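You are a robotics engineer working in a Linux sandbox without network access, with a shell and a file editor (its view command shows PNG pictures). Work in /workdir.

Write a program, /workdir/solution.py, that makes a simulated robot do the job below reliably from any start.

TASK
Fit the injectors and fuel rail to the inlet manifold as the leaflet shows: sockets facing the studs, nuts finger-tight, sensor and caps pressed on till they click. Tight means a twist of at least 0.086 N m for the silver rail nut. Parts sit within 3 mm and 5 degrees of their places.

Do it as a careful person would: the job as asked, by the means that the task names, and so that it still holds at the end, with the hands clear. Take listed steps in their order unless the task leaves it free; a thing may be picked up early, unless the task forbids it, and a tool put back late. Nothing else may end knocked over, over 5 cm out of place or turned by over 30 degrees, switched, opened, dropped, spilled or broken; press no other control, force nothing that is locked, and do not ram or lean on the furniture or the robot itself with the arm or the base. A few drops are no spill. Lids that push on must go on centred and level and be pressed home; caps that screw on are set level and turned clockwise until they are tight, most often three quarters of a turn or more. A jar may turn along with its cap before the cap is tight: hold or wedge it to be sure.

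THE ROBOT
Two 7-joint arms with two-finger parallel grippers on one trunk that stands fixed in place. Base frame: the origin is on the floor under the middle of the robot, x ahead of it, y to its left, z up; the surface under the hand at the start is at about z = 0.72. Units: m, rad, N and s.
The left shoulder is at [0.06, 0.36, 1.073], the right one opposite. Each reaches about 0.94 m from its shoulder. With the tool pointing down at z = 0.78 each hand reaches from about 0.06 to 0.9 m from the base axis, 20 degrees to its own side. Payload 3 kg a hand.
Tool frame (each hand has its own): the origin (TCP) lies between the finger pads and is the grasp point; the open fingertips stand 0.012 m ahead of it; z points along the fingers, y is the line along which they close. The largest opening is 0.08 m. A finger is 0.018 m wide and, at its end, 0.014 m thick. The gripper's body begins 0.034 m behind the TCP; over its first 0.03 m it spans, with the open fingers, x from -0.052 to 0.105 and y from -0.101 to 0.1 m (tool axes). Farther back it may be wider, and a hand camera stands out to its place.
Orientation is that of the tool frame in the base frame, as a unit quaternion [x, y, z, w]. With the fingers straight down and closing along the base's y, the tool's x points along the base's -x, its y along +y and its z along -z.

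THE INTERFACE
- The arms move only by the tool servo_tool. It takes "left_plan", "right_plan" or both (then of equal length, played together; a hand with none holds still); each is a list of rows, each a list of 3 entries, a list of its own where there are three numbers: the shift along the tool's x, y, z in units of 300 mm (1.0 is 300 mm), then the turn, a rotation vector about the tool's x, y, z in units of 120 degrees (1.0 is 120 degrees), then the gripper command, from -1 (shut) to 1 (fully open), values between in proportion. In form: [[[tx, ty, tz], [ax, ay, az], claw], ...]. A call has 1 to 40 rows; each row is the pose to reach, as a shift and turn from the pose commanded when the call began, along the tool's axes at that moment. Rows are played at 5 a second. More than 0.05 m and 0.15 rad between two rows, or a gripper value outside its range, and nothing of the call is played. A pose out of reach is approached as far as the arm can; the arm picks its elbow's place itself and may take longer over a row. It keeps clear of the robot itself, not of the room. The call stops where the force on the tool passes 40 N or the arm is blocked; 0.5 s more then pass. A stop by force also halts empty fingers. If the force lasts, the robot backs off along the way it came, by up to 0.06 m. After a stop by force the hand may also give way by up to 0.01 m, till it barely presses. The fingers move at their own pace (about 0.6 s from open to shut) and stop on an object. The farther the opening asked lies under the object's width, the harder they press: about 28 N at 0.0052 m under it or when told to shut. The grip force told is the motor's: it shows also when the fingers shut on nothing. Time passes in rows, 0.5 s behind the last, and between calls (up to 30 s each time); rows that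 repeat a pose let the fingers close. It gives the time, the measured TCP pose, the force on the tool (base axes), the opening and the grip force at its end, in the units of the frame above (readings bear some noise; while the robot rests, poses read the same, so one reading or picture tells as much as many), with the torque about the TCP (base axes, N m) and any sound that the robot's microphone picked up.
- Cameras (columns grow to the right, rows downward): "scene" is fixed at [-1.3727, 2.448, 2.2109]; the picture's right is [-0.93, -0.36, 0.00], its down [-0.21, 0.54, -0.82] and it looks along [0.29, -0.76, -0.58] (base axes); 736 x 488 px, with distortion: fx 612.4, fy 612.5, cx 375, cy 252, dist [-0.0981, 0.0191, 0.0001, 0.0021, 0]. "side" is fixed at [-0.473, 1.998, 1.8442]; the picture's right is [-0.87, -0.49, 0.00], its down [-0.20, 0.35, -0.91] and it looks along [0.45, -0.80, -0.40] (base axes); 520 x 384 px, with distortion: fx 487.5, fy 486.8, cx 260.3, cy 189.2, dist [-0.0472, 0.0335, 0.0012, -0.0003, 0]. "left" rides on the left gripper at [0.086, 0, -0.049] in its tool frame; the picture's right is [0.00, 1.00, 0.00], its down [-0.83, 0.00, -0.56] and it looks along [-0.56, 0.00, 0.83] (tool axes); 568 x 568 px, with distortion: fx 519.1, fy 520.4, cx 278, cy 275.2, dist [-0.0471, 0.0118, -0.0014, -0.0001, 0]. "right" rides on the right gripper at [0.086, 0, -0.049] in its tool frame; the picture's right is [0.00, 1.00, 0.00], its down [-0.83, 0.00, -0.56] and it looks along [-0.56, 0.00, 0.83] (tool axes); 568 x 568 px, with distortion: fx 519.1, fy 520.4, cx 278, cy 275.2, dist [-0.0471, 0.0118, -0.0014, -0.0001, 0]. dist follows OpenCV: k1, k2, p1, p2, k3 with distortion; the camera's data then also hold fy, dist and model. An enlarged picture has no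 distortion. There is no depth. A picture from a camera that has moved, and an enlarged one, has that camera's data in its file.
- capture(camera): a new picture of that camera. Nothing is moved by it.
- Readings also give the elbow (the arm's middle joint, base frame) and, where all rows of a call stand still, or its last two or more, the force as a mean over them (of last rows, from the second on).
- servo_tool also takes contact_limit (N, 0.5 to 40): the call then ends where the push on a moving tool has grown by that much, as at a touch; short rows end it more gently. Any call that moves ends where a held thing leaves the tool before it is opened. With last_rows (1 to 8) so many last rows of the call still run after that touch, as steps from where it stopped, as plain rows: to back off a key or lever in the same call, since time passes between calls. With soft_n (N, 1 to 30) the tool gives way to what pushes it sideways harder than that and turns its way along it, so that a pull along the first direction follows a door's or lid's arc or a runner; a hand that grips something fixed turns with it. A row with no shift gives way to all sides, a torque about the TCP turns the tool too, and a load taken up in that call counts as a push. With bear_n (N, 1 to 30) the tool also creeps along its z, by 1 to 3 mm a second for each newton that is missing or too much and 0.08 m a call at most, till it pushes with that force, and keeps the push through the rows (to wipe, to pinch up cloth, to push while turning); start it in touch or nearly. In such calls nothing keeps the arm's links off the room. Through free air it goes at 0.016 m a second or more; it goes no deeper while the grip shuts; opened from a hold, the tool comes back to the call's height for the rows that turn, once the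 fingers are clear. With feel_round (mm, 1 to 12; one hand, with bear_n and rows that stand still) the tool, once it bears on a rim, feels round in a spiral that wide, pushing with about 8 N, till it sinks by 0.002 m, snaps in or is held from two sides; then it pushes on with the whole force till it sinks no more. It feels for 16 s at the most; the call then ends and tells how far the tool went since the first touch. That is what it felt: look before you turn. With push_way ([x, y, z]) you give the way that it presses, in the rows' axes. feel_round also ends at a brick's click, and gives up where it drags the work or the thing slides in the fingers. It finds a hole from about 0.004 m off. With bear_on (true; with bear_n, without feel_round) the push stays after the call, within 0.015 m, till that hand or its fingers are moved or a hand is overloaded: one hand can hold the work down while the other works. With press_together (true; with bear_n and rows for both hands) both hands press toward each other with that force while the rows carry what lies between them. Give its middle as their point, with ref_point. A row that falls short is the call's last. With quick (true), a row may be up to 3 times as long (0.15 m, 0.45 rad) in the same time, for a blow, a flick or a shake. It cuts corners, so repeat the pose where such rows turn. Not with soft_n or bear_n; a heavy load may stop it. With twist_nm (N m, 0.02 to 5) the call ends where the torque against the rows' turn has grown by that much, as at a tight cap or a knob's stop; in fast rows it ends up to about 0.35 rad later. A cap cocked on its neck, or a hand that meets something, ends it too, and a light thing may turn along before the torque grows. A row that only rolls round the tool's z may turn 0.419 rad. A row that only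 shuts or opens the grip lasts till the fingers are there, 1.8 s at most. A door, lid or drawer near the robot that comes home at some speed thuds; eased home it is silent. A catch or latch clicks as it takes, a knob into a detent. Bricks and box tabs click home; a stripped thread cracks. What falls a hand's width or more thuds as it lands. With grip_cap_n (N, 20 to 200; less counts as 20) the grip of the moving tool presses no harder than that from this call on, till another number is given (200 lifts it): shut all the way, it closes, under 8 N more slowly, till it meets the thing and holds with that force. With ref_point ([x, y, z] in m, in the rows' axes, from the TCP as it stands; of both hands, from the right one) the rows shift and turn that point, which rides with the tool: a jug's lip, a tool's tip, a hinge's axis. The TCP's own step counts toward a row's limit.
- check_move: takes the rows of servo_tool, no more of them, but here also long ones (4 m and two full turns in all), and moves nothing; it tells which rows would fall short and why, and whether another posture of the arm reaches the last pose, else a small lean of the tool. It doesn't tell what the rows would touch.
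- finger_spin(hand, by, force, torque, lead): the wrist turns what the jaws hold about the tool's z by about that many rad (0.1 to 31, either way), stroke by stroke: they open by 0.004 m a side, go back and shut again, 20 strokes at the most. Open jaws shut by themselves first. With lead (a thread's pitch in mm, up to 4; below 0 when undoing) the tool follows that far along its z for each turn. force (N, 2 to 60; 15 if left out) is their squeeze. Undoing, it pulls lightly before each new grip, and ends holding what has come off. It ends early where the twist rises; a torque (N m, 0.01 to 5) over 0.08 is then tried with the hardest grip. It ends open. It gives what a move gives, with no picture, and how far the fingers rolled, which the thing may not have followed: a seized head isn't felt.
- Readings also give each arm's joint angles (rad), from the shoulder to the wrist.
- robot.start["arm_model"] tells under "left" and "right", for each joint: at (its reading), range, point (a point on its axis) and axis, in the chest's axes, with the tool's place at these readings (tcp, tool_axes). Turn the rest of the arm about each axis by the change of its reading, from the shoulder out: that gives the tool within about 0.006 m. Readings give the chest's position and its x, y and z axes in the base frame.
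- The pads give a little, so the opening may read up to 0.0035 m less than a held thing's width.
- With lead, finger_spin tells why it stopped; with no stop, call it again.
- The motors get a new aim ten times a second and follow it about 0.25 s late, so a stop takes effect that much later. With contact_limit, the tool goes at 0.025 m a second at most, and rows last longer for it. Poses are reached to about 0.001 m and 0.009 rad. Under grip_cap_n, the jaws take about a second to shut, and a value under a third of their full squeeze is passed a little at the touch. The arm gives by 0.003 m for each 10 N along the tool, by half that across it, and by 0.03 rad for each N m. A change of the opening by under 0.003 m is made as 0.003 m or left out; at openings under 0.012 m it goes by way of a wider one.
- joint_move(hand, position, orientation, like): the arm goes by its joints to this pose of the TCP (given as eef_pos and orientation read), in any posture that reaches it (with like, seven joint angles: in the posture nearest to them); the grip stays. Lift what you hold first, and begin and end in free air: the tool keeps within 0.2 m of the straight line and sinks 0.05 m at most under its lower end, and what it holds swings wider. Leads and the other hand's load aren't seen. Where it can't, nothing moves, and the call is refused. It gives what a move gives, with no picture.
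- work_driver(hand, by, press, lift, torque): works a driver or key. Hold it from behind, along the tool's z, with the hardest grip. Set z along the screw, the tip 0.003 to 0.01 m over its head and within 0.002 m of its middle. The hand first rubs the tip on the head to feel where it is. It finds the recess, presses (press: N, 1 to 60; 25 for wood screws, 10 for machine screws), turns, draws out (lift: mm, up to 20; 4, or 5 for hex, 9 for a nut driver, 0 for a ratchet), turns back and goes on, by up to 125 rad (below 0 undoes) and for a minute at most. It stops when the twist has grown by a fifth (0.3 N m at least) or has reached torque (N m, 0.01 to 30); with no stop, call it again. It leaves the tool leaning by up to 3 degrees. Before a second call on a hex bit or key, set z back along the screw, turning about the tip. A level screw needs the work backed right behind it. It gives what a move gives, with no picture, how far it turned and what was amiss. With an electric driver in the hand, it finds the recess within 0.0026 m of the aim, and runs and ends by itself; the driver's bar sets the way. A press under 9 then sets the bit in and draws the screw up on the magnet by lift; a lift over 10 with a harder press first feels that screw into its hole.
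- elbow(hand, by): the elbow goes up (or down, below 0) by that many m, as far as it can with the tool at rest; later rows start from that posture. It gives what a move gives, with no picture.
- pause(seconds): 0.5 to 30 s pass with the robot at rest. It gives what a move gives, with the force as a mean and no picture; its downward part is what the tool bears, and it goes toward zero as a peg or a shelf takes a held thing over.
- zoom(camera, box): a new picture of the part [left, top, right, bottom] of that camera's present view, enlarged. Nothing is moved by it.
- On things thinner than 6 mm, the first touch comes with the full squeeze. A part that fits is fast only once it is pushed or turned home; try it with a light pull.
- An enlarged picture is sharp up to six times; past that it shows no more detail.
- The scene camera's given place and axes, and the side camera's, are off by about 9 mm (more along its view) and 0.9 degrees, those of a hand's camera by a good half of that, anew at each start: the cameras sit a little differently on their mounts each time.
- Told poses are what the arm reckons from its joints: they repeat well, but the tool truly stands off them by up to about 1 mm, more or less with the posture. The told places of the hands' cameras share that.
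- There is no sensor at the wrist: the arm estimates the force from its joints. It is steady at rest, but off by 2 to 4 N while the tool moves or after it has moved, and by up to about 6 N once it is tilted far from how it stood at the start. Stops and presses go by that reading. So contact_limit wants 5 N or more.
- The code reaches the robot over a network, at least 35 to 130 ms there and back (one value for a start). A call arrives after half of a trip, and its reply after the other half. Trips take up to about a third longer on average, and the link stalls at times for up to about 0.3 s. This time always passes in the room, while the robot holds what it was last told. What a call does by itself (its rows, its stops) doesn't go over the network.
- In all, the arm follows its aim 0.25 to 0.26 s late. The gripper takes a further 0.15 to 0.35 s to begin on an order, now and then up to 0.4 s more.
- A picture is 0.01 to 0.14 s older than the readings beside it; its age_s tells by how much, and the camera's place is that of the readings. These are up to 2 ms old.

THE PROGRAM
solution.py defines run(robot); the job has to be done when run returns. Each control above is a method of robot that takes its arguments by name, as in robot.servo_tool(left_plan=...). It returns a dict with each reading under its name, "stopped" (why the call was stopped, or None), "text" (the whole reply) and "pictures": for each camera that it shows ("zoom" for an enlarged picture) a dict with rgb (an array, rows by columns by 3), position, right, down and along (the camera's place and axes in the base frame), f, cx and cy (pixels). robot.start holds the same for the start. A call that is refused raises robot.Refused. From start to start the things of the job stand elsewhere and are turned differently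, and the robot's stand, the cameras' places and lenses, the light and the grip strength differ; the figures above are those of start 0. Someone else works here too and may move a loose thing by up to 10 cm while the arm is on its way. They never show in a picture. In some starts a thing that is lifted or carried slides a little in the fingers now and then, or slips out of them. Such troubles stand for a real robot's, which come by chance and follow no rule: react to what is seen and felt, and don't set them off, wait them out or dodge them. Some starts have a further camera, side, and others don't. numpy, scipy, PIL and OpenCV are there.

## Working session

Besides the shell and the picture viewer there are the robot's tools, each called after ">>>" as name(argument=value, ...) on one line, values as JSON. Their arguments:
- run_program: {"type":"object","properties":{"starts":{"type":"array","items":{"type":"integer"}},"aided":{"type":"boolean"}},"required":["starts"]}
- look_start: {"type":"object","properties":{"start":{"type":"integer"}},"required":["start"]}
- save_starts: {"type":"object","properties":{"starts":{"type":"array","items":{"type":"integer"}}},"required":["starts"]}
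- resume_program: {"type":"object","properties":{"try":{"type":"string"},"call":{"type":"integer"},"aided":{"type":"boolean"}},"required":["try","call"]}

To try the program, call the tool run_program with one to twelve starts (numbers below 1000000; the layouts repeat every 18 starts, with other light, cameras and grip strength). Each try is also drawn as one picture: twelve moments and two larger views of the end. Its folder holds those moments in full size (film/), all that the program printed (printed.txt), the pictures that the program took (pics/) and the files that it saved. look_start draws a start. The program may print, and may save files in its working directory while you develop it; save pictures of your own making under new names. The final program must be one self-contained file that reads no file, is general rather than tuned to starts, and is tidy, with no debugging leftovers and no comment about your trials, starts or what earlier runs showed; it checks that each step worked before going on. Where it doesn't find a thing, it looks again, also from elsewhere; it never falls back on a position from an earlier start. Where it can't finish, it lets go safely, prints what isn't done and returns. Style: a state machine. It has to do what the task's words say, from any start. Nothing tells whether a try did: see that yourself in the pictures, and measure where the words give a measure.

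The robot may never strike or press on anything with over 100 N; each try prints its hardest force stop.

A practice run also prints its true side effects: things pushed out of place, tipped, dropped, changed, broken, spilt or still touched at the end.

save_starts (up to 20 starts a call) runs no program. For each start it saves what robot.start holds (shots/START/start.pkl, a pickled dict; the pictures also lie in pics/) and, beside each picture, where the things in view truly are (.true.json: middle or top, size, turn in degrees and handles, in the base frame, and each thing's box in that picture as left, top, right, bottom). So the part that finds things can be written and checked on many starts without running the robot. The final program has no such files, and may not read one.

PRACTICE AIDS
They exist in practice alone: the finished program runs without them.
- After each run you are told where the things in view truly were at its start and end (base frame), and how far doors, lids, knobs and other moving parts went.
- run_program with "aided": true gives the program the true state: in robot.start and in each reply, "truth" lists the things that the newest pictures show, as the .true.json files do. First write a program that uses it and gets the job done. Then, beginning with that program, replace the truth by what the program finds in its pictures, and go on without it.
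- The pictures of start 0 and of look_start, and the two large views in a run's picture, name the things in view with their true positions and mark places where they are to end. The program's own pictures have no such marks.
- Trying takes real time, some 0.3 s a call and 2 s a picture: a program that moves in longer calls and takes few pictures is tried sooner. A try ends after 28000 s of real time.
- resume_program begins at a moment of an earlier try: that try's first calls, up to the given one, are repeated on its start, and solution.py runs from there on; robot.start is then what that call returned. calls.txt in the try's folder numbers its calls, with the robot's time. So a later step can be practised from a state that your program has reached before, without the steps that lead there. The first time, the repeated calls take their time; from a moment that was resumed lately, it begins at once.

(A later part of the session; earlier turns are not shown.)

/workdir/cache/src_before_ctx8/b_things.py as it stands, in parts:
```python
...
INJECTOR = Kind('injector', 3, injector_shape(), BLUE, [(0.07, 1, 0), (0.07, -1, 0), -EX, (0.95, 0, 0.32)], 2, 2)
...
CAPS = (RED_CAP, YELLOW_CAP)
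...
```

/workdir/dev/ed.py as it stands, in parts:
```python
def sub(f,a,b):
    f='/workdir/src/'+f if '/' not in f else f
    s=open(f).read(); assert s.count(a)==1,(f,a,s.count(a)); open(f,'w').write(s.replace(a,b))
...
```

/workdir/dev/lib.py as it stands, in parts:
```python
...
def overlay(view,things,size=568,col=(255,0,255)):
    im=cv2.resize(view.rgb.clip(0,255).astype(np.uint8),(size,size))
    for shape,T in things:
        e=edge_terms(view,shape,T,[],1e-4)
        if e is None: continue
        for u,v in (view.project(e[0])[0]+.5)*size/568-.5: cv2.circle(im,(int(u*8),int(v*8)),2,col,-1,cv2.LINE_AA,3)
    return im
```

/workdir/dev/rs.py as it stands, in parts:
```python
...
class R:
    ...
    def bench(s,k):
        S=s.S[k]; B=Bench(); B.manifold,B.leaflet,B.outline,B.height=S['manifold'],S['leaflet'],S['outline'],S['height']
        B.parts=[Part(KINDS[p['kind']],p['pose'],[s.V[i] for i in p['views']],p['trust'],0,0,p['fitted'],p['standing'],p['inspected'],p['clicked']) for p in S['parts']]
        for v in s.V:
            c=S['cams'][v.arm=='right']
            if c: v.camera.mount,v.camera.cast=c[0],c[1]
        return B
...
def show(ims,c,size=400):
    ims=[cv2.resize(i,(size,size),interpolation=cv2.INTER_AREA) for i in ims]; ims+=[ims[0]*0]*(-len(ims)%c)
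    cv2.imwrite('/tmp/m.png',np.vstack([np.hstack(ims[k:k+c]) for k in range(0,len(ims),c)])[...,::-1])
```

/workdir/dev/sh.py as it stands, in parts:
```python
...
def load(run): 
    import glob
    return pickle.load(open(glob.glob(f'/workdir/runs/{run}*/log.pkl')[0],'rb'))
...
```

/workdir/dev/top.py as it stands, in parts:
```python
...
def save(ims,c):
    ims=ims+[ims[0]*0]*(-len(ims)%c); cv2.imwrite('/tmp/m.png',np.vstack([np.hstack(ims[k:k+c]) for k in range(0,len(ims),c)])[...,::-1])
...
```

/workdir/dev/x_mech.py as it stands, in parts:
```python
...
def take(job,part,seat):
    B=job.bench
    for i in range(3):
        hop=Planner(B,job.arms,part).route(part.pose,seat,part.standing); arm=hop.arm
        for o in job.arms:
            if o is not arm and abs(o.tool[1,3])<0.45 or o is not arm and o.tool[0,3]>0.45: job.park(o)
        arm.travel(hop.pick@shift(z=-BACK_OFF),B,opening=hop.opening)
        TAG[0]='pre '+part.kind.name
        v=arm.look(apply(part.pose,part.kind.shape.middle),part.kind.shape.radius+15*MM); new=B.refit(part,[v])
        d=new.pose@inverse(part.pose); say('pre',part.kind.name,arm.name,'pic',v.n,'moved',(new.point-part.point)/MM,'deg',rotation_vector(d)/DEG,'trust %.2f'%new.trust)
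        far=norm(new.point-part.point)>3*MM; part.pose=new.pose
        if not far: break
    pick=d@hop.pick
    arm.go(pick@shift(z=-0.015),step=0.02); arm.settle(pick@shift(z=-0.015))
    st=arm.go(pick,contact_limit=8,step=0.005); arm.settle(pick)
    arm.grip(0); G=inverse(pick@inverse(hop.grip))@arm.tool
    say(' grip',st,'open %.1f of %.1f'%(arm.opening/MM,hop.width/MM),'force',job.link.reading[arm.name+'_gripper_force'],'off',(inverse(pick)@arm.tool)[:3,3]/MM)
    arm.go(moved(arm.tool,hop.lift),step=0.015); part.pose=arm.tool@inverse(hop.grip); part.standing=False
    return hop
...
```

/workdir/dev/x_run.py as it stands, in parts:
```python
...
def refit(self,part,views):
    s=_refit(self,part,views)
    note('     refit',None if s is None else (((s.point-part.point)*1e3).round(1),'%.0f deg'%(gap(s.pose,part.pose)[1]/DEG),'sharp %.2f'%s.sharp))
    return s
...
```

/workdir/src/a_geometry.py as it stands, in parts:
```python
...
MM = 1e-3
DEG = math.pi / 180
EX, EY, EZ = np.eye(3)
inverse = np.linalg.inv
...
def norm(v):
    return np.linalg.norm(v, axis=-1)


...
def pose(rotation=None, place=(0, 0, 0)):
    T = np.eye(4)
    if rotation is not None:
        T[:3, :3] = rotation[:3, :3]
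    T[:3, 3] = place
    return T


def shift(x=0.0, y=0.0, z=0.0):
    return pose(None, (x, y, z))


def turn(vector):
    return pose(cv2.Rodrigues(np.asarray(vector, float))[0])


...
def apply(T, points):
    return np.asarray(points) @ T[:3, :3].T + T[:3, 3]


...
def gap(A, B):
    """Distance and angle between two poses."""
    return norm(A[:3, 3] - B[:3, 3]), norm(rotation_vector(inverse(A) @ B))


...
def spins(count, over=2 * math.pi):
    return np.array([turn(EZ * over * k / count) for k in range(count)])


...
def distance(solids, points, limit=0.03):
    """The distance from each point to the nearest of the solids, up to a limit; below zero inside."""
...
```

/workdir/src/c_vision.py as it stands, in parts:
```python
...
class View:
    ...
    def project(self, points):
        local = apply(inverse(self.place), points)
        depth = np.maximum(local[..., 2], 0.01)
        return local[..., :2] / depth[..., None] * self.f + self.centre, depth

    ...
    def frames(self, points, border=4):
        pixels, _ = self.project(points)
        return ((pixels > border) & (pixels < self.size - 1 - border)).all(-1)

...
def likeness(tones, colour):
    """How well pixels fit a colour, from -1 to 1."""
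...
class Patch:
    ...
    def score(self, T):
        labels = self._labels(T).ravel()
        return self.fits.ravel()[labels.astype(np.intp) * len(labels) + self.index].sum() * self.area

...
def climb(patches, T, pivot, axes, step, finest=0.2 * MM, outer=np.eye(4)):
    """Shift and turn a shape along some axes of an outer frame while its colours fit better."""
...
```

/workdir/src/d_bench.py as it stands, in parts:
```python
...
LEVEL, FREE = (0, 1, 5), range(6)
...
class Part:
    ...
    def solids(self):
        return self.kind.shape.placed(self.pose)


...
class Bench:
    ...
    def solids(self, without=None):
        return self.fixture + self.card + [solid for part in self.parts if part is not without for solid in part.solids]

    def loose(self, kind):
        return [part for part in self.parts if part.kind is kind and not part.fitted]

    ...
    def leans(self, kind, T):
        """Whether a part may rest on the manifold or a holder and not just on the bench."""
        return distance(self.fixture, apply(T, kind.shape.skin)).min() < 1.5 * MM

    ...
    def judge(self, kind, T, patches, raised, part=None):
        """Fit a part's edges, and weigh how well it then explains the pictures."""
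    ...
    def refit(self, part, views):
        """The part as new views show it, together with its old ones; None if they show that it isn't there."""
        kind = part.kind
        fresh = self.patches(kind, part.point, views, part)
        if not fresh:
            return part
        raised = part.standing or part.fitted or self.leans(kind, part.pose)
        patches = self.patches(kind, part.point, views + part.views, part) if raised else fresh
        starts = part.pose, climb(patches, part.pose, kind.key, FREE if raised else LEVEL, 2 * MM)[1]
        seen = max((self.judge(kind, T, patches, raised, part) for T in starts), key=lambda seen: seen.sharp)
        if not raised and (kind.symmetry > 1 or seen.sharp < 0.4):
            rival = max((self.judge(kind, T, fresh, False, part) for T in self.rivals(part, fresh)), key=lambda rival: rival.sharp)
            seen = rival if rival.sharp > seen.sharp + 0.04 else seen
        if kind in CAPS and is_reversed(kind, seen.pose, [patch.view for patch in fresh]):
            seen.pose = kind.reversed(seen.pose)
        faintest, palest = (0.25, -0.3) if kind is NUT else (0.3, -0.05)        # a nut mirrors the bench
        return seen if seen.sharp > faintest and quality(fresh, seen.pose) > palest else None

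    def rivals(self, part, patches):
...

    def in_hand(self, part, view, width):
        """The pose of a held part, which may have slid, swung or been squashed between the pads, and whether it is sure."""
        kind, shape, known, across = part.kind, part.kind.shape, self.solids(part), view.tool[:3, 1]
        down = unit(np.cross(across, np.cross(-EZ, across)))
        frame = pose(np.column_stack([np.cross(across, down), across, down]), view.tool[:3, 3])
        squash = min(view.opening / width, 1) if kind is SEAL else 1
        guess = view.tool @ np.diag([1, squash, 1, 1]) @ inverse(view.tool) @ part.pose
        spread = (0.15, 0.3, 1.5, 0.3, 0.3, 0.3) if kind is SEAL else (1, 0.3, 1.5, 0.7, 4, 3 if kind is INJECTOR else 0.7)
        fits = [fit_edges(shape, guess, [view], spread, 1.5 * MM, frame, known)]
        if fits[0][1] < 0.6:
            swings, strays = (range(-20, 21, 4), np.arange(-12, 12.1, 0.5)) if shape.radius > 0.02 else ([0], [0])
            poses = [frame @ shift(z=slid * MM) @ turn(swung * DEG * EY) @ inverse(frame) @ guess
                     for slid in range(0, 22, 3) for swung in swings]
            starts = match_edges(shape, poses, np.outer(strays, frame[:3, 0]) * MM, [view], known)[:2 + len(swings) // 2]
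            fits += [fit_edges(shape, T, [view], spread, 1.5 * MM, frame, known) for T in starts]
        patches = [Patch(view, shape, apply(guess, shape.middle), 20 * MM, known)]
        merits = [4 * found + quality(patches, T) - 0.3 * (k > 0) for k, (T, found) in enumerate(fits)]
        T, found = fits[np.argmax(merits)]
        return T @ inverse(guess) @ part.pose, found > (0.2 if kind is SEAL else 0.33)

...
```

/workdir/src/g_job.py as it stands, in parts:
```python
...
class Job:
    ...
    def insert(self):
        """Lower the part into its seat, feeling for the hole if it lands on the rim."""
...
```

```bash
cd /workdir && cat dev/pics.py | head -60; cat dev/t_ext.py; cat src/c_vision.py
```

```text
from lib import *
def loadrun(r):
    L=pickle.load(open(glob.glob(f'/workdir/runs/{r}/log.pkl')[0],'rb')); cams={}; V=[]
    for P in L:
        c=cams.setdefault(P['arm'],Camera(P['mount'])); c.mount=P['mount']
        v=View(P['picture'],c,P['tool'],P['opening']); v.truth=P['truth']; v.tag=P['tag']; v.arm=P['arm']; v.n=P['n']; v.opening=P['opening']; V.append(v)
    return V
if __name__=='__main__':
    V=loadrun(sys.argv[1]); idx=eval(sys.argv[2]); size=int(sys.argv[4]); ims=[]
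    for i in idx:
        im=cv2.resize(V[i].rgb.astype(np.uint8),(size,size),interpolation=cv2.INTER_AREA); cv2.putText(im,f'{i} {V[i].tag}'[:28],(3,14),0,0.45,(255,255,0),1); ims.append(im)
    c=int(sys.argv[3]); ims+=[ims[0]*0]*(-len(ims)%c)
    cv2.imwrite('/tmp/m.png',np.vstack([np.hstack(ims[k:k+c]) for k in range(0,len(ims),c)])[...,::-1])
from top import *
from t_plan import desc
for n,kind,at in ((11,INJECTOR,(25,55)),(9,INJECTOR,(26,161)),(5,INJECTOR,(232,341)),(12,SEAL,(123,56)),(0,INJECTOR,(-96,94)),(17,INJECTOR,(10,27))):
    link=Link(Fake(n)); B=bench(n); arms=[Arm(link,s) for s in ('left','right')]
    part=min(B.loose(kind),key=lambda p:norm(apply(inverse(B.manifold),p.point)[:2]*1e3-at))
    for seed in (0,):
        PL=Planner(B,arms,part,[np.eye(4)]*seed); t=time.time(); h=PL.extraction()
        if not h: print(n,None,time.time()-t); continue
        T=h.pick; pc=pinches(T[None],apply(part.pose,kind.shape.surface(1.5*MM,2.5*MM)))[0]
        print(n,'%.0fs'%(time.time()-t),desc(h,B),'pinch',pc,'w%.1f'%(h.width*1e3),'tcp',h.grip[:3,3]*1e3,'y in part',h.grip[:3,1],'body %.1f fin %.1f'%(PL.room.body(T[None])[0]*1e3,PL.room.fingers(T[None],h.opening)[0]*1e3),'lift',unit(h.lift),'rest',h.target[2,:3])
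# ---------------------------------------------------------------------------------------------
# Pictures, and fitting shapes to them
# ---------------------------------------------------------------------------------------------

class Camera:
    """What has been learnt about a hand camera: its place on the tool and its colour cast."""

    def __init__(self, mount):
        self.mount = mount
        self.cast = None


class View:
    """An undistorted picture from a hand camera."""

    def __init__(self, picture, camera, tool, opening):
        self.rgb = picture['rgb'].astype(np.float32)
        self.f, self.centre = picture['f'], np.array([picture['cx'], picture['cy']])
        self.size = np.array(self.rgb.shape[1::-1])
        self.camera, self.tool, self.opening = camera, tool, opening
        self.fingers = [solid for T in finger_poses(opening) for solid in FINGER.placed(tool @ T)]

    @property
    def place(self):
        return self.tool @ self.camera.mount

    @property
    def eye(self):
        return self.place[:3, 3]

    def project(self, points):
        local = apply(inverse(self.place), points)
        depth = np.maximum(local[..., 2], 0.01)
        return local[..., :2] / depth[..., None] * self.f + self.centre, depth

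    def rays(self, pixels):
        """Directions through pixels, of unit depth."""
        flat = (np.asarray(pixels) - self.centre) / self.f
        return np.concatenate([flat, np.ones_like(flat[..., :1])], -1) @ self.place[:3, :3].T

    def on_level(self, pixel, height):
        ray = self.rays(pixel)
        return self.eye + ray * (height - self.eye[2]) / min(ray[2], -1e-3)

    def frames(self, points, border=4):
        pixels, _ = self.project(points)
        return ((pixels > border) & (pixels < self.size - 1 - border)).all(-1)

    def shows(self, point, blockers=(), border=4):
        return self.frames(point, border) and not hidden([*blockers, *self.fingers], self.eye, point[None])[0]

    @cached_property
    def tones(self):
        """Redness, blueness and brightness on a log scale, with the bench at zero."""
        level = np.log(cv2.GaussianBlur(self.rgb, (0, 0), 0.7) + 6)
        tones = np.dstack([level[..., 0] - level[..., 1], level[..., 2] - level[..., 1], level.max(-1)])
        some = tones[::4, ::4].reshape(-1, 3)
        cast, tolerance = ((0.06, -0.24), 0.15) if self.camera.cast is None else (self.camera.cast, 0.05)
        bench = (np.abs(some[:, :2] - cast) < tolerance).all(1)
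        if bench.mean() > 0.3 or self.camera.cast is None:
            cast = np.median(some[bench, :2], 0) if bench.any() else np.array(cast)
            self.camera.cast = cast if self.camera.cast is None else self.camera.cast
        return tones - np.float32([*cast, np.percentile(some[:, 2], 65)])

    @cached_property
    def smooth(self):
        return cv2.GaussianBlur(np.sqrt(self.rgb + 8), (0, 0), 0.8)

    def grain(self, blur):
        """How strongly and which way the edges run round each pixel, as a vector at twice the angle of their normal."""
        u, v = (cv2.Sobel(self.smooth, -1, *order, scale=0.25) for order in ((1, 0), (0, 1)))
        uu, uv, vv = (u * u).sum(-1), (u * v).sum(-1), (v * v).sum(-1)
        return cv2.GaussianBlur(np.dstack([uu - vv, 2 * uv]) / (uu + vv + 0.25)[..., None], (0, 0), blur)

    def steps(self, pixels, normals, reach):
        """Where the colour steps along lines through pixels: offsets in pixels, and weights."""
        k = np.arange(-reach - 2, reach + 3, dtype=np.float32)
        line = pixels[:, None] + k[None, :, None] * normals[:, None]
        across = normals[:, None, ::-1] * (1.5, -1.5)
        profile = sum(cv2.remap(self.smooth, (line + s * across).astype(np.float32), None, cv2.INTER_LINEAR,
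                                borderMode=cv2.BORDER_REPLICATE) for s in (-1, 0, 1)) / 3
        slope = norm(profile[:, 2:] - profile[:, :-2])
        a, b, c = slope[:, :-2], slope[:, 1:-1], slope[:, 2:]
        peak = (b > a) & (b >= c) & (b > 0.15)
        return k[2:-2] + np.where(peak, 0.5 * (a - c) / np.minimum(a - 2 * b + c, -1e-6), 0), peak * b * b / (b * b + 0.25)


def likeness(tones, colour):
    """How well pixels fit a colour, from -1 to 1."""
    red, blue, bright = np.moveaxis(tones, -1, 0)
    dull = np.minimum(0.3 - np.abs(red), 0.45 - blue + red) / 0.06
    if colour == GREEN:
        fit = np.minimum(-red - blue - 0.6, -red - 0.25) / 0.2
    elif colour == BLUE:
        fit = (blue - red - 1.0) / 0.1
    elif colour == RED:
        fit = (red - 0.6) / 0.15
    elif colour == YELLOW:
        fit = np.minimum(-blue - 2 * np.maximum(red, 0.08) - 0.02, red + 0.3) / 0.12
    elif colour == BLACK:
        fit = np.minimum.reduce([(-bright - 0.4) / 0.15, (blue - 0.18 * bright - 0.22) / 0.05, (0.45 - blue + red) / 0.08])
    elif colour == PLATE:
        fit = np.minimum(blue - red - 0.42, 1.05 - blue + red) / 0.08
    elif colour == WOOD:
        fit = np.minimum(red - 0.09, -blue - 0.05) / 0.05
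    elif colour == METAL:
        fit = np.minimum(np.maximum((blue - 0.065) / 0.035, -0.6), dull)
        fit = np.minimum(fit, np.maximum((bright + 1.0) / 0.25, 0))
    else:
        fit = np.minimum((blue - 0.05) / 0.03, dull if colour == GREY else 1)
    return np.clip(fit, -1, 1)


def paint(canvas, solids, pixels, depths, value=None):
    """Draw solids in their colours, far ones first, given their corners' pixels and depths."""
    ends = np.cumsum([0] + [len(solid.corners) for solid in solids])
    nearness = np.add.reduceat(depths, ends[:-1]) / np.diff(ends) if solids else []
    fine = np.clip(pixels * 16, -2e5, 2e5).round().astype(np.int32)
    for k in np.argsort(nearness)[::-1]:
        cv2.fillConvexPoly(canvas, cv2.convexHull(fine[ends[k]:ends[k + 1]]), value or solids[k].colour, shift=4)
    return canvas


def silhouette(view, solids, grow=0):
    """The pixels of a view that solids cover."""
    mask = np.zeros(view.rgb.shape[:2], np.uint8)
    if solids:
        paint(mask, solids, *view.project(np.vstack([solid.corners for solid in solids])), value=1)
    return cv2.dilate(mask, np.ones((2 * grow + 1, 2 * grow + 1))) > 0


class Patch:
    """The piece of a view around a point, which tells how well a shape's colours lie on it."""

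    def __init__(self, view, shape, point, slack, known=(), mask=None):
        self.view, self.shape, self.to_camera = view, shape, inverse(view.place)
        pixel, depth = view.project(point)
        half = (shape.radius + slack) * view.f / depth
        self.scale = min(2.0, 60 / half)
        self.origin, count = pixel - half, round(2 * half * self.scale)
        self.grain = depth / view.f / self.scale
        self.weight = 0.2 / depth
        self.area = (self.grain / MM) ** 2 * self.weight
        grid = np.stack(np.meshgrid(np.arange(count), np.arange(count)), -1) / self.scale + self.origin
        tones = cv2.remap(view.tones, grid.astype(np.float32), None, cv2.INTER_LINEAR)
        front = (view.eye + view.rays(grid) * (depth - min(shape.radius, 12 * MM))).reshape(-1, 3)
        self.open = (((grid > 0) & (grid < view.size - 1)).all(-1)
                     & ~hidden([*known, *view.fingers], view.eye, front).reshape(count, count))
        if mask is not None:
            self.open &= cv2.remap(mask.astype(np.uint8), grid.astype(np.float32), None, cv2.INTER_NEAREST) > 0
        self.behind = np.zeros((count, count), np.uint8)
        for low in (True, False):
            if solids := [solid for solid in known if (solid.colour == PLATE) == low]:
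                paint(self.behind, solids, *self._project(np.vstack([solid.corners for solid in solids]), np.eye(4)))
        self.fits = np.zeros((PAPER + 1, count, count), np.float32)
        for colour in {solid.colour for solid in shape.solids}:
            taken = np.isin(self.behind, (GREY, METAL, PAPER) if colour in (GREY, METAL, PAPER) else colour)
            self.fits[colour] = likeness(tones, colour) * self.open * ~taken
        self.bare = np.abs(tones[..., 1]) < 0.09
        self.index = np.arange(count * count)

    def _project(self, points, T):
        local = apply(self.to_camera @ T, points)
        depth = np.maximum(local[:, 2], 0.01)
        return (local[:, :2] / depth[:, None] * self.view.f + self.view.centre - self.origin) * self.scale, depth

    def _labels(self, T):
        return paint(np.zeros(self.open.shape, np.uint8), self.shape.solids, *self._project(self.shape.corners, T))

    def score(self, T):
        labels = self._labels(T).ravel()
        return self.fits.ravel()[labels.astype(np.intp) * len(labels) + self.index].sum() * self.area

    def best_score(self, T):
        """What the score would be if all that shows of the shape had its colours, and how much shows."""
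        covered = self._labels(T) > 0
        return (covered & self.open).sum() * self.area, (covered & self.open).sum() / max(covered.sum(), 1)

    def spill(self, T, colour):
        """The share of a band round the shape that has its colour too, or is neither bench nor a known thing."""
        away = cv2.distanceTransform((self._labels(T) == 0).astype(np.uint8), cv2.DIST_L2, 3) * self.grain
        band = (away > 2 * MM) & (away < 5 * MM) & self.open
        return ((self.fits[colour] > 0) | (~self.bare & (self.behind == 0)))[band].sum() / max(band.sum(), 1)


def climb(patches, T, pivot, axes, step, finest=0.2 * MM, outer=np.eye(4)):
    """Shift and turn a shape along some axes of an outer frame while its colours fit better."""
    lever = 0.6 * patches[0].shape.radius
    best = sum(patch.score(T) for patch in patches)
    while step >= finest:
        for _ in range(12):
            before = best
            for axis in axes:
                for sign in (1, -1):
                    frame = pose(outer, apply(T, pivot))
                    trial = frame @ nudge(np.eye(6)[axis] * sign * (step if axis < 3 else step / lever)) @ inverse(frame) @ T
                    score = sum(patch.score(trial) for patch in patches)
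                    if score > best:
                        best, T = score, trial
                        break
            if best == before:
                break
        step /= 2
    return best, T


def quality(patches, T):
    """How well a shape's colours fit, from -1 to 1."""
    return sum(patch.score(T) for patch in patches) / max(sum(patch.best_score(T)[0] for patch in patches), 1.0)


def edges_in_sight(view, shape, T, blockers):
    """The edge points of a shape that a view shows: their places, pixels, depths and normals in the picture."""
    points, tangents, probes = shape.edges(apply(inverse(T), view.eye))
    points, tangents, probes = apply(T, points), tangents @ T[:3, :3].T, apply(T, probes)
    keep = np.flatnonzero(view.frames(points, 6))
    keep = keep[~hidden([*shape.placed(T), *blockers, *view.fingers], view.eye, probes[keep])]
    pixels, depth = view.project(points[keep])
    return points[keep], pixels, depth, unit((view.project(points[keep] + 1e-4 * tangents[keep])[0] - pixels)[:, ::-1] * (1, -1))


def match_edges(shape, poses, shifts, views, blockers):
    """Each pose moved by the one of some small shifts with which its edges best meet the pictures', the best first."""
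    point = apply(poses[0], shape.middle)
    scores = np.zeros((len(poses), len(shifts)))
    for view in views:
        pixel, depth = view.project(point)
        grain, moves = view.grain(0.5 * MM * view.f / depth), view.project(point + shifts)[0] - pixel
        for score, T in zip(scores, poses):
            _, pixels, _, normals = edges_in_sight(view, shape, T, blockers)
            if len(pixels) > 10:
                u, v = normals[::2].T
                found = cv2.remap(grain, (pixels[::2] + moves[:, None]).astype(np.float32), None, cv2.INTER_NEAREST)
                score += (found * np.column_stack([u * u - v * v, 2 * u * v])).sum((1, 2)) / math.sqrt(len(u))
    return [moved(poses[k], shifts[scores[k].argmax()]) for k in np.argsort(-scores.max(1))]


def edge_terms(view, shape, T, blockers, blur):
    """For each edge point in sight: its place, how its pixel follows a shift, and the steps near it."""
    points, pixels, depth, normals = edges_in_sight(view, shape, T, blockers)
    if len(points) < 5:
        return None
    scale = view.f / depth
    slope = np.column_stack([normals, -(normals * (pixels - view.centre)).sum(1) / view.f]) * scale[:, None]
    width = np.maximum(blur * scale, 0.7)
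    return points, slope @ view.place[:3, :3].T, width, view.steps(pixels, normals, min(60, math.ceil(3 * width.max()) + 1))


def lever_terms(points, slopes, frame):
    """How the pixels follow a small shift and turn in a frame."""
    slopes = slopes @ frame[:3, :3]
    return np.hstack([slopes, np.cross(apply(inverse(frame), points), slopes)])


def fit_edges(shape, T, views, spread, blur, frame=None, blockers=(), calibrate=False):
    """Move a shape till its edges lie on the pictures'; give its pose and the share of edges found.

    spread is how far it may shift (mm) and turn (degrees) in the frame, blur how far off the edges
    may be at first. To calibrate, the camera's mount and each view's own small error move too.
    """
    frame = pose(None, apply(T, shape.middle)) if frame is None else frame
    units = np.array([MM] * 3 + [DEG] * 3)
    sigma = np.maximum(spread, 1e-3) * units
    if calibrate:
        sigma = np.concatenate([sigma, (4, 4, 10, 0.6, 0.6, 0.6) * units] + [(0.3, 0.3, 0.3, 0.03, 0.03, 0.03) * units] * len(views))
    x, start, found = np.zeros(len(sigma)), T, 0.0
    mount = views[0].camera.mount
    for width in np.geomspace(blur, 0.12 * MM, round(2 * math.log(blur / MM) + 6)):
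        terms = []
        for k, view in enumerate(views):
            if (seen := edge_terms(view, shape, T, blockers, width)) is not None:
                points, slopes, widths, (offsets, weights) = seen
                J = np.zeros((len(points), len(x)))
                J[:, :6] = lever_terms(points, slopes, frame)
                if calibrate:
                    J[:, 6:12] = J[:, 12 + 6 * k:18 + 6 * k] = -lever_terms(points, slopes, view.place)
                    offsets = offsets - (J[:, 12:] @ x[12:])[:, None]
                terms.append((J, widths, offsets, weights))
        if not terms:
            return start, 0.0
        dx = np.zeros(len(x))
        for _ in range(6):
            H, g, shares = np.diag(sigma ** -2.0), -x / sigma ** 2, []
            for J, widths, offsets, weights in terms:
                near = weights * np.exp(-0.5 * ((offsets - (J @ dx)[:, None]) / widths[:, None]) ** 2)
                total = near.sum(1)
                weight = total / (total + 0.15) / widths ** 2 * shape.spacing / 6
                H += J.T @ (J * weight[:, None])
                g += J.T @ (weight * (near * offsets).sum(1) / np.maximum(total, 1e-9))
                shares.append(near.max(1))
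            dx = np.linalg.solve(H, g)
        x += dx
        T, found = frame @ nudge(x[:6]) @ inverse(frame) @ start, np.concatenate(shares).mean()
        if calibrate:
            views[0].camera.mount = mount @ nudge(x[6:12])
    return T, found
```

```bash
cd /workdir && grep -n "def overlay" -A14 dev/*.py | head -40; cat > /tmp/a.py <<'E'
from rs import *
r=R('026_start101')
for k in (24,25,26):
    B=r.bench(k)
    for p in B.loose(INJECTOR):
        L=inverse(B.manifold)@p.pose
        print(k,np.round(apply(inverse(B.manifold),p.point)*1e3,1),np.round(L[:3,2],2),np.round(L[:3,0],2),'trust %.2f'%p.trust,[r.V.index(v) for v in p.views])
B=r.bench(26); p=min(B.loose(INJECTOR),key=lambda p:norm(apply(inverse(B.manifold),p.point)[:2]))
p0=min(r.bench(24).loose(INJECTOR),key=lambda p:norm(apply(inverse(B.manifold),p.point)[:2]))
for run,k in (('018_start11',27),('021_start65',29)):
    B2=R(run).bench(k); q=min(B2.loose(INJECTOR),key=lambda p:norm(apply(inverse(B2.manifold),p.point)[:2]))
    L=inverse(B2.manifold)@q.pose; print(run,np.round(apply(inverse(B2.manifold),q.point)*1e3,1),np.round(L[:3,2],2),np.round(L[:3,0],2))
good=B.manifold@L
np.save('/tmp/good.npy',L)
ims=[]
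for T in (p0.pose,p.pose,good):
  for i in (25,26):
    ims.append(overlay(r.V[i],INJECTOR.shape,T,B.solids(p)))
show(ims,2,450)
E
./py /tmp/a.py
```

```text
dev/lib.py:17:def overlay(view,things,size=568,col=(255,0,255)):
dev/lib.py-18-    im=cv2.resize(view.rgb.clip(0,255).astype(np.uint8),(size,size))
dev/lib.py-19-    for shape,T in things:
dev/lib.py-20-        e=edge_terms(view,shape,T,[],1e-4)
dev/lib.py-21-        if e is None: continue
dev/lib.py-22-        for u,v in (view.project(e[0])[0]+.5)*size/568-.5: cv2.circle(im,(int(u*8),int(v*8)),2,col,-1,cv2.LINE_AA,3)
dev/lib.py-23-    return im
24 [27.  55.4 22.5] [0.15 0.98 0.11] [-0.96  0.11  0.27] trust 0.24 [9, 13, 15]
24 [116.9 304.5   8.7] [-0.92  0.39 -0.  ] [-0.38 -0.92  0.07] trust 0.34 [2, 3, 15]
25 [26.5 57.8 32. ] [0.12 0.94 0.33] [-0.98  0.06  0.18] trust 0.24 [25, 26, 9]
25 [116.9 304.5   8.7] [-0.92  0.39 -0.  ] [-0.38 -0.92  0.07] trust 0.34 [2, 3, 15]
26 [26.5 57.8 32. ] [0.12 0.94 0.33] [-0.98  0.06  0.18] trust 0.24 [25, 26, 9]
26 [116.9 304.5   8.7] [-0.92  0.39 -0.  ] [-0.38 -0.92  0.07] trust 0.34 [2, 3, 15]
018_start11 [25.2 55.7 40.7] [0.07 0.8  0.6 ] [-0.74  0.44 -0.5 ]
021_start65 [25.  55.5 40.6] [0.07 0.79 0.61] [-0.75  0.45 -0.49]Traceback (most recent call last):
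  File "/tmp/a.py", line 18, in <module>
    ims.append(overlay(r.V[i],INJECTOR.shape,T,B.solids(p)))
               ~~~~~~~^^^^^^^^^^^^^^^^^^^^^^^^^^^^^^^^^^^^^
  File "/workdir/dev/lib.py", line 18, in overlay
    im=cv2.resize(view.rgb.clip(0,255).astype(np.uint8),(size,size))
cv2.error: OpenCV(4.12.0) :-1: error: (-5:Bad argument) in function 'resize'
> Overload resolution failed:
>  - Can't parse 'dsize'. Sequence item with index 0 has a wrong type
>  - Can't parse 'dsize'. Sequence item with index 0 has a wrong type
```

```bash
cd /workdir && sed -i 's/overlay(r.V\[i\],INJECTOR.shape,T,B.solids(p))/overlay(r.V[i],[(INJECTOR.shape,T)])/; s/show(ims,2,450)/show(ims,2,400)/' /tmp/a.py && ./py /tmp/a.py >/dev/null
```

```text
(no output)
```

View /tmp/m.png

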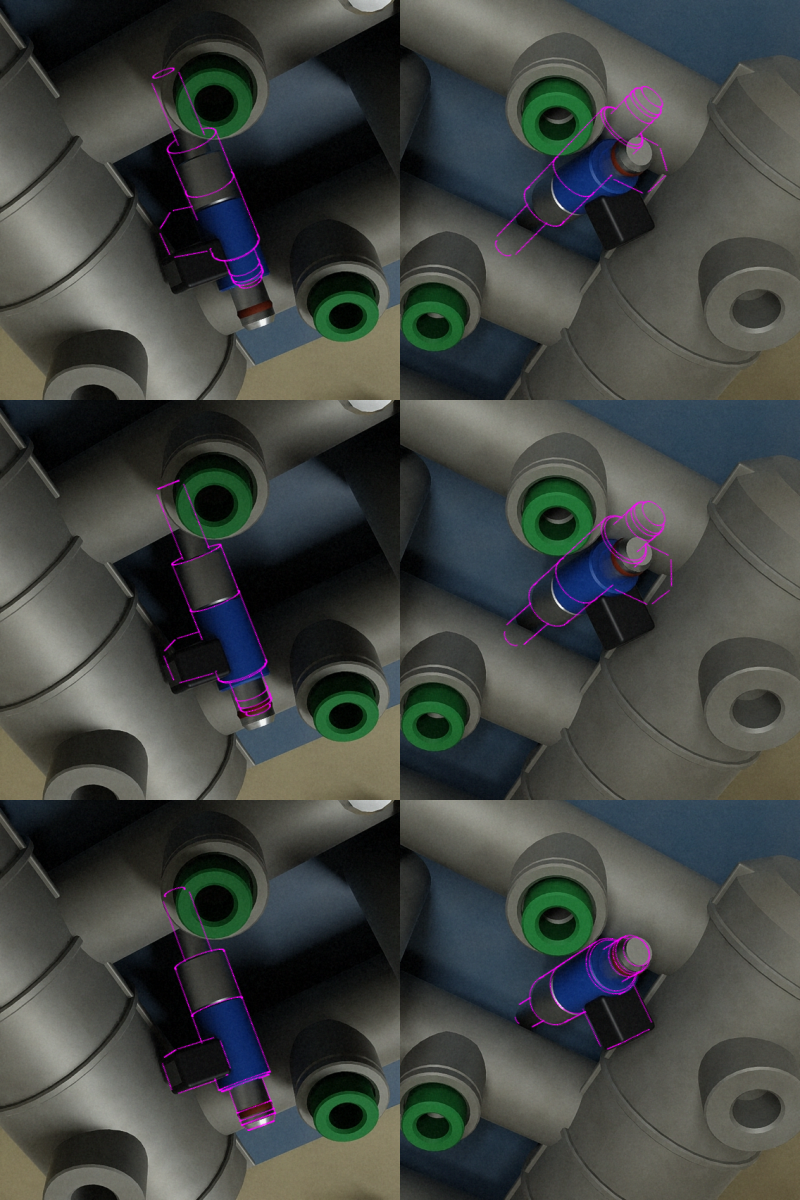

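```bash
cd /workdir && cp -r src cache/src_before_ctx9 && sed -n 1,140p src/a_geometry.py && sed -n 120,202p src/b_things.py && cat dev/ed.py && cat dev/t_refit.py
```

```text
"""Fit seals, injectors, spacers, fuel rail, nuts, caps and air sensor to the inlet manifold.

The hand cameras find every thing by fitting a model of it to their pictures. A planner picks
grasps that the arms reach without touching anything, and a state machine takes the parts through
the leaflet's steps, checking each before it goes on.
"""
import itertools
import math
from collections import Counter, namedtuple
from dataclasses import dataclass, field
from functools import cache, cached_property

import cv2
import numpy as np
from scipy.spatial.transform import Rotation

MM = 1e-3
DEG = math.pi / 180
EX, EY, EZ = np.eye(3)
inverse = np.linalg.inv


# ---------------------------------------------------------------------------------------------
# Poses (4 x 4 matrices) and shapes
# ---------------------------------------------------------------------------------------------

def norm(v):
    return np.linalg.norm(v, axis=-1)


def unit(v):
    v = np.asarray(v, float)
    return v / np.maximum(norm(v), 1e-12)[..., None]


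def batched(function, *arrays, size=200):
    """A function's results for long arrays, worked out piece by piece to spare memory."""
    return np.concatenate([function(*(array[k:k + size] for array in arrays)) for k in range(0, max(len(arrays[0]), 1), size)])


def pose(rotation=None, place=(0, 0, 0)):
    T = np.eye(4)
    if rotation is not None:
        T[:3, :3] = rotation[:3, :3]
    T[:3, 3] = place
    return T


def shift(x=0.0, y=0.0, z=0.0):
    return pose(None, (x, y, z))


def turn(vector):
    return pose(cv2.Rodrigues(np.asarray(vector, float))[0])


def nudge(x):
    """The pose that shifts by x[:3] and turns by the rotation vector x[3:6]."""
    return pose(turn(x[3:6]), x[:3])


def apply(T, points):
    return np.asarray(points) @ T[:3, :3].T + T[:3, 3]


def spread_out(poses, points):
    """The points as each of many poses places them."""
    return points @ poses[:, :3, :3].transpose(0, 2, 1) + poses[:, None, :3, 3]


def moved(T, by):
    """T shifted by a vector in the outer frame."""
    return pose(T, T[:3, 3] + by)


def rotation_vector(T):
    return Rotation.from_matrix(T[..., :3, :3]).as_rotvec()


def gap(A, B):
    """Distance and angle between two poses."""
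    return norm(A[:3, 3] - B[:3, 3]), norm(rotation_vector(inverse(A) @ B))


def between(A, B, share):
    return pose(A @ turn(share * rotation_vector(inverse(A) @ B)), A[:3, 3] + share * (B[:3, 3] - A[:3, 3]))


def angle(a, b):
    return math.acos(np.clip(unit(a) @ unit(b), -1, 1))


def swing(a, b):
    """The least turn that takes the direction a to the direction b."""
    axis = np.cross(a, b)
    return turn((unit(axis) if norm(axis) > 1e-9 else frame_about(a)[:, 0]) * angle(a, b))


def frame_about(axis):
    """A rotation whose z is the given axis."""
    z = unit(axis)
    x = unit(np.cross(EY, z)) if abs(z[1]) < 0.9 else unit(np.cross(z, EZ))
    return np.column_stack([x, np.cross(z, x), z])


def jittered(poses, length, arc, random):
    """Poses moved at random along and about their own axes."""
    by = np.tile(np.eye(4), (len(poses), 1, 1))
    by[:, :3, :3] = Rotation.from_rotvec(random.normal(size=(len(poses), 3)) * arc).as_matrix()
    by[:, :3, 3] = random.normal(size=(len(poses), 3)) * length
    return poses @ by


def spins(count, over=2 * math.pi):
    return np.array([turn(EZ * over * k / count) for k in range(count)])


Solid = namedtuple('Solid', 'centre half radii colour corners')    # a box has no radii


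class Shape:
    """A rigid body of cones and boxes, with the edges that a camera sees. It is built in mm."""

    def __init__(self, spacing=1.0):
        self.spacing = spacing
        self.solids = []
        self.creases = []       # (points, tangents, normal of the face that shows them, lift)
        self.sides = []         # (points on the axis, radii, axis, two normals that bound the side)

    def ring(self, base, axis, radius, height, facing=0, sunk=0.0):
        """A round edge; one that is sunk into a solid counts as lying that much farther out."""
        R = frame_about(axis)
        a = np.linspace(0, 2 * math.pi, max(16, round(2 * math.pi * radius / self.spacing)), endpoint=False)
        local = np.column_stack([radius * np.cos(a), radius * np.sin(a), np.full(len(a), height)])
        tangents = np.column_stack([-np.sin(a), np.cos(a), 0 * a]) @ R.T
        normal = np.tile(facing * R[:, 2], (len(a), 1))
        self.creases.append(((local @ R.T + base) * MM, tangents, normal, normal * sunk * MM))
        return self

    def line(self, a, b):
    """The finger on the side of +y, with its pad at y = 0."""
    shape = Shape().box((-9, 0, -6), (9, 14, 12), edges=False)
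    return shape.box((-9.5, 5, -15), (9.5, 20, -6), edges=False).box((-10.5, 8, -34), (10.5, 26, -15), edges=False)


MANIFOLD, LEAFLET, HAND, FINGER = manifold_shape(), leaflet_shape(), hand_shape(), finger_shape()
RACK = holder_shape((15, 190, 0), (55, 350, 30), RACK_HOLES, 5)
BLOCK = holder_shape((15, 385, 0), (55, 425, 20), [BLOCK_HOLE], 7)


def finger_poses(opening):
    return [spin @ shift(0, opening / 2, 0) for spin in spins(2)]


def resting(shape, T, point):
    """The pose in which a shape, turned as in T, touches the level z = 0 with one of its points over the origin."""
    x, y, _ = apply(T, point)
    return shift(-x, -y, -apply(T, shape.corners)[:, 2].min()) @ T


@dataclass(eq=False)
class Kind:
    name: str
    count: int
    shape: Shape
    colour: int             # the colour that it is found by
    ups: list               # the directions in it that may point up while it rests
    usual: int = 1          # so many of the first of those are the usual ones,
    steady: int = 3         # and so many are fit to put it down in
    symmetry: int = 1       # in so many turns about its z it looks the same
    reversible: bool = False
    lean: float = 0         # let go so many degrees off a rest, it still falls into it

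    @cached_property
    def key(self):
        """The middle of its body of that colour."""
        solids = [solid for solid in self.shape.solids if solid.colour == self.colour]
        return max(solids, key=lambda solid: solid.half.prod()).centre[:3, 3]

    @cached_property
    def rests(self):
        """Its poses on a level surface, with the key over the origin."""
        return [resting(self.shape, swing(up, EZ), self.key) for up in self.ups]

    def reversed(self, T):
        """A pose turned end for end."""
        return T @ shift(z=2 * self.shape.middle[2]) @ turn(math.pi * EX)

    def likenesses(self, T):
        """The poses in which it looks as it does in T."""
        poses = T @ spins(self.symmetry)
        return np.vstack([poses, self.reversed(poses)]) if self.reversible else poses

    def off_rest(self, T, rest):
        """The least turn that brings it from a pose into a rest."""
        poses = self.likenesses(T)
        return swing(apply(pose(poses[np.argmax(poses[:, 2, :3] @ rest[2, :3])]), rest[2, :3]), EZ)

    def settled(self, T, height):
        """The pose into which it falls when it is let go just over a level surface."""
        by = max((self.off_rest(T, rest) for rest in self.rests), key=np.trace)
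        return shift(*apply(T, self.key)[:2], height) @ resting(self.shape, by @ T, self.key)

    def landings(self, rest, lean):
        """The poses over the origin that lean off a rest by an angle."""
        tips = [turn(lean * spin[:3, 0]) for spin in spins(4 if lean else 1)]
        sides = spins(2 if self.symmetry > 1 and abs(rest[2, 2]) < 0.9 else 1)
        return np.vstack([spins(8) @ resting(self.shape, tip @ rest @ side, self.key) for tip in tips for side in sides])


ROUND = 24
SEAL = Kind('seal', 3, bush_shape(9.5, 12, 5, GREEN), GREEN, [EZ, EX], symmetry=ROUND, reversible=True, lean=28)
INJECTOR = Kind('injector', 3, injector_shape(), BLUE, [(0.07, 1, 0), (0.07, -1, 0), -EX, (0.95, 0, 0.32)], 2, 2)
SPACER = Kind('spacer', 2, bush_shape(8.5, 30, 4.6, BLACK), BLACK, [EZ, EX], symmetry=ROUND, reversible=True, lean=12)
RAIL = Kind('fuel rail', 1, rail_shape(), YELLOW, [EZ, (-1, 0, -0.07), (0.52, 0, 0.85), (0, -0.065, -1)], 1, 2)
NUT = Kind('rail nut', 2, nut_shape(), METAL, [EZ, -EZ, (0, 1, -0.11)], symmetry=6, lean=26)
RED_CAP = Kind('red cap', 1, cap_shape(RED), RED, [EZ, -EZ, EX], symmetry=ROUND, lean=18)
YELLOW_CAP = Kind('yellow cap', 1, cap_shape(YELLOW), YELLOW, [EZ, -EZ, EX], symmetry=ROUND, lean=18)
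SENSOR = Kind('air sensor', 1, sensor_shape(), BLACK, [EY, -EY, -EX, -EZ, (0.64, 0, 0.76)], 2, 4, lean=18)
CAPS = (RED_CAP, YELLOW_CAP)
KINDS = [RAIL, INJECTOR, SEAL, RED_CAP, YELLOW_CAP, SENSOR, SPACER, NUT]


def sub(f,a,b):
    f='/workdir/src/'+f if '/' not in f else f
    s=open(f).read(); assert s.count(a)==1,(f,a,s.count(a)); open(f,'w').write(s.replace(a,b))
def span(f,start,end,new):
    f='/workdir/src/'+f if '/' not in f else f
    s=open(f).read(); assert s.count(start)==1,(f,start,s.count(start)); a=s.index(start); b=s.index(end,a+1) if end else len(s)
    open(f,'w').write(s[:a]+new+s[b:])
from rs import *
# replay every refit of some runs
for run in sys.argv[1:]:
    r=R(run)
    for k,S in enumerate(r.S[:-1]):
        if S['state'] not in('approach','inspect') or r.S[k+1]['pics']==S['pics']: continue
        B=r.bench(k); views=r.V[S['pics']:r.S[k+1]['pics']]
        if S['state']=='approach':
            if S['hop'] is None or S['hop']['part'] is None: continue
            part=B.parts[S['hop']['part']]
        else: part=min([p for p in B.parts if not p.fitted],key=lambda p:norm(views[0].project(p.point)[0]-284))
        if len(sys.argv)==2 or part.kind.symmetry>1:
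            t0=time.time(); s=B.refit(part,views); t=truth_near(views[-1],part.point if s is None else s.point)
            if s is None: print(run,k,part.kind.name,'None',t and (t['name'],((t['centre']-part.point)*1e3).round(),t['tilt'])); continue
            e=(apply(s.pose,part.kind.shape.middle)-t['centre'])*1e3; tl=angle(s.pose[:3,2],EZ)/DEG; dt=abs(tl-t['tilt']); dt=min(dt,abs(180-tl-t['tilt'])) if part.kind.reversible else dt
            if norm(e)>1.6 or dt>6 or t['tilt']>5: print(run,k,part.kind.name,'%.1fs'%(time.time()-t0),'sharp %.2f'%s.sharp,e.round(1),'tilt %.0f'%tl,t['tilt'],'WRONG' if dt>10 or norm(e)>2.5 else '',flush=True)
```

```bash
cd /workdir && cat > /tmp/e.py <<'E'
import sys; sys.path.insert(0,'/workdir/dev')
from ed import *
sub('d_bench.py',"""            seen = rival if rival.sharp > seen.sharp + 0.04 else seen
        if kind in CAPS""","""            seen = rival if rival.sharp > seen.sharp + 0.04 else seen
        if raised and len(views) > 1 and seen.sharp < 0.5:
            rival = max(self.tumbled(part, views), key=lambda rival: rival.sharp, default=seen)
            if rival.sharp > seen.sharp + 0.04:
                seen, fresh = rival, self.patches(kind, rival.point, views, part)
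        if kind in CAPS""")
sub('d_bench.py',"""    def in_hand(self, part, view, width):""","""    def tumbled(self, part, views):
        \"\"\"The part as it fits best in any attitude, at the place near it where all views show its colour.\"\"\"
        kind = part.kind
        points = part.point + np.array(list(itertools.product(np.arange(-24, 25, 3) * MM, repeat=3)))
        points = points[(distance(self.fixture, points) > 3 * MM) & (points[:, 2] > self.height + 3 * MM)]
        votes = -norm(points - part.point)
        for view in views:
            pixels, depth = view.project(points)
            fit = cv2.GaussianBlur(likeness(view.tones, kind.colour), (0, 0), 4 * MM * view.f / depth.mean())
            votes += (cv2.remap(fit, pixels[None].astype(np.float32), None, cv2.INTER_LINEAR)[0] + 1) * view.frames(points)
        point = points[votes.argmax()]
        patches = self.patches(kind, point, views, part)
        poses = [shift(*point) @ heading @ turn(tilt * DEG * EY) @ roll @ shift(*-kind.key) for tilt in range(0, 181, 30)
                 for heading in spins(12 if tilt % 180 else 1) for roll in spins(1 if kind.symmetry > 1 else 8)]
        poses.sort(key=lambda T: -sum(patch.score(T) for patch in patches))
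        for T in poses[:8] if patches else ():
            yield self.judge(kind, climb(patches, T, kind.key, FREE, 3 * MM, 0.4 * MM)[1], patches, True, part)

    def in_hand(self, part, view, width):""")
E
python3 /tmp/e.py && ./build.sh dev/x_run.py && cat dev/lib.py | head -16 && cat > /tmp/a.py <<'E'
from rs import *
L=np.load('/tmp/good.npy')
rng=np.random.default_rng(0)
for run,k in (('026_start101',24),('018_start11',24),('021_start65',26),('022_start83',24)):
    r=R(run); B=r.bench(k); views=r.V[r.S[k]['pics']:r.S[k+1]['pics']]
    p=min(B.loose(INJECTOR),key=lambda p:norm(apply(inverse(B.manifold),p.point)[:2]))
    good=B.manifold@L; start=p.pose
    for j in range(6):
        if j: p.pose=shift(*apply(good,INJECTOR.key)+rng.normal(size=3)*9*MM)@turn(rng.normal(size=3)*0.8)@pose(good)@shift(*-INJECTOR.key)
        t=time.time(); s=B.refit(p,views)
        print(run,j,len(views),'leans',B.leans(INJECTOR,p.pose),'%.1fs'%(time.time()-t),s and ('sharp %.2f'%s.sharp,np.round(np.array(gap(s.pose,good))/(MM,DEG),1)),flush=True)
E
./py /tmp/a.py
```

```text
import sys,glob,pickle,time,json; sys.path.insert(0,'/workdir/dev')
from sh import load,grid
exec(compile(''.join(open(f).read() for f in sorted(glob.glob('/workdir/src/*.py'))),'/workdir/solution.py','exec'))
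np.set_printoptions(precision=2,suppress=True,linewidth=170)
NOM=pose(np.array([[0,1,0],[-0.8266,0,-0.5628],[-0.5628,0,0.8266]]).T,(0.086,0,-0.0485))
def told(P):
    U,_,V=np.linalg.svd(np.array([P['right'],P['down'],P['along']]).T); return pose(U@V,P['position'])
def mkview(P,cams):
    P=dict(P)
    if 'dist' in P:
        K=np.array([[P['f'],0,P['cx']],[0,P['fy'],P['cy']],[0,0,1]]); K2=np.array([[504.9,0,277.7],[0,504.9,274.2],[0,0,1]])
        P['rgb']=cv2.undistort(P['rgb'],K,np.array(P['dist']),None,K2); P.update(f=504.9,cx=277.7,cy=274.2)
    v=View(P,cams[P['arm']],pose(told(P)@inverse(NOM),P['pose'][0]),P['width']); v.truth=P.get('truth'); v.arm=P['arm']; v.tag=P['tag']; v.P=P; return v
def survey(s):
    cams={n:Camera(NOM.copy()) for n in ('left','right')}
    return [mkview(P,cams) for P in pickle.load(open(sorted(glob.glob(f'/workdir/runs/0[01][901]_start{s}/log.pkl'))[-1],'rb'))]
026_start101 0 2 leans True 2.6s ('sharp 0.44', array([1.2, 1.9]))
026_start101 1 2 leans True 2.5s ('sharp 0.50', array([0.4, 1. ]))
026_start101 2 2 leans True 2.5s ('sharp 0.43', array([1. , 1.7]))
026_start101 3 2 leans True 1.9s ('sharp 0.43', array([0.8, 1.5]))
026_start101 4 2 leans True 2.0s ('sharp 0.50', array([0.4, 1. ]))
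026_start101 5 2 leans True 1.8s ('sharp 0.50', array([0.4, 1. ]))
018_start11 0 2 leans True 1.9s ('sharp 0.38', array([0.6, 0.9]))
018_start11 1 2 leans True 2.0s ('sharp 0.39', array([2. , 2.6]))
018_start11 2 2 leans True 1.9s ('sharp 0.39', array([1.9, 2.4]))
018_start11 3 2 leans True 2.0s ('sharp 0.39', array([2. , 2.6]))
018_start11 4 2 leans True 2.1s ('sharp 0.39', array([2. , 2.6]))
018_start11 5 2 leans True 2.1s ('sharp 0.39', array([2. , 2.6]))
021_start65 0 2 leans True 0.6s ('sharp 0.59', array([0., 0.]))
021_start65 1 2 leans True 2.1s ('sharp 0.50', array([1.3, 0.7]))
021_start65 2 2 leans True 2.0s ('sharp 0.42', array([1.5, 0.8]))
021_start65 3 2 leans True 2.1s ('sharp 0.42', array([1.4, 0.7]))
021_start65 4 2 leans True 2.0s ('sharp 0.40', array([  1.5, 164.6]))
021_start65 5 2 leans True 2.0s ('sharp 0.40', array([ 1.5, 25.5]))Traceback (most recent call last):
  File "/tmp/a.py", line 5, in <module>
    r=R(run); B=r.bench(k); views=r.V[r.S[k]['pics']:r.S[k+1]['pics']]
  File "/workdir/dev/rs.py", line 4, in __init__
    s.V=loadrun(run); s.S=pickle.load(open(glob.glob(f'/workdir/runs/{run}/snap.pkl')[0],'rb')); s.run=run
        ~~~~~~~^^^^^
  File "/workdir/dev/pics.py", line 3, in loadrun
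    L=pickle.load(open(glob.glob(f'/workdir/runs/{r}/log.pkl')[0],'rb')); cams={}; V=[]
                       ~~~~~~~~~~~~~~~~~~~~~~~~~~~~~~~~~~~~~~~^^^
IndexError: list index out of range
```

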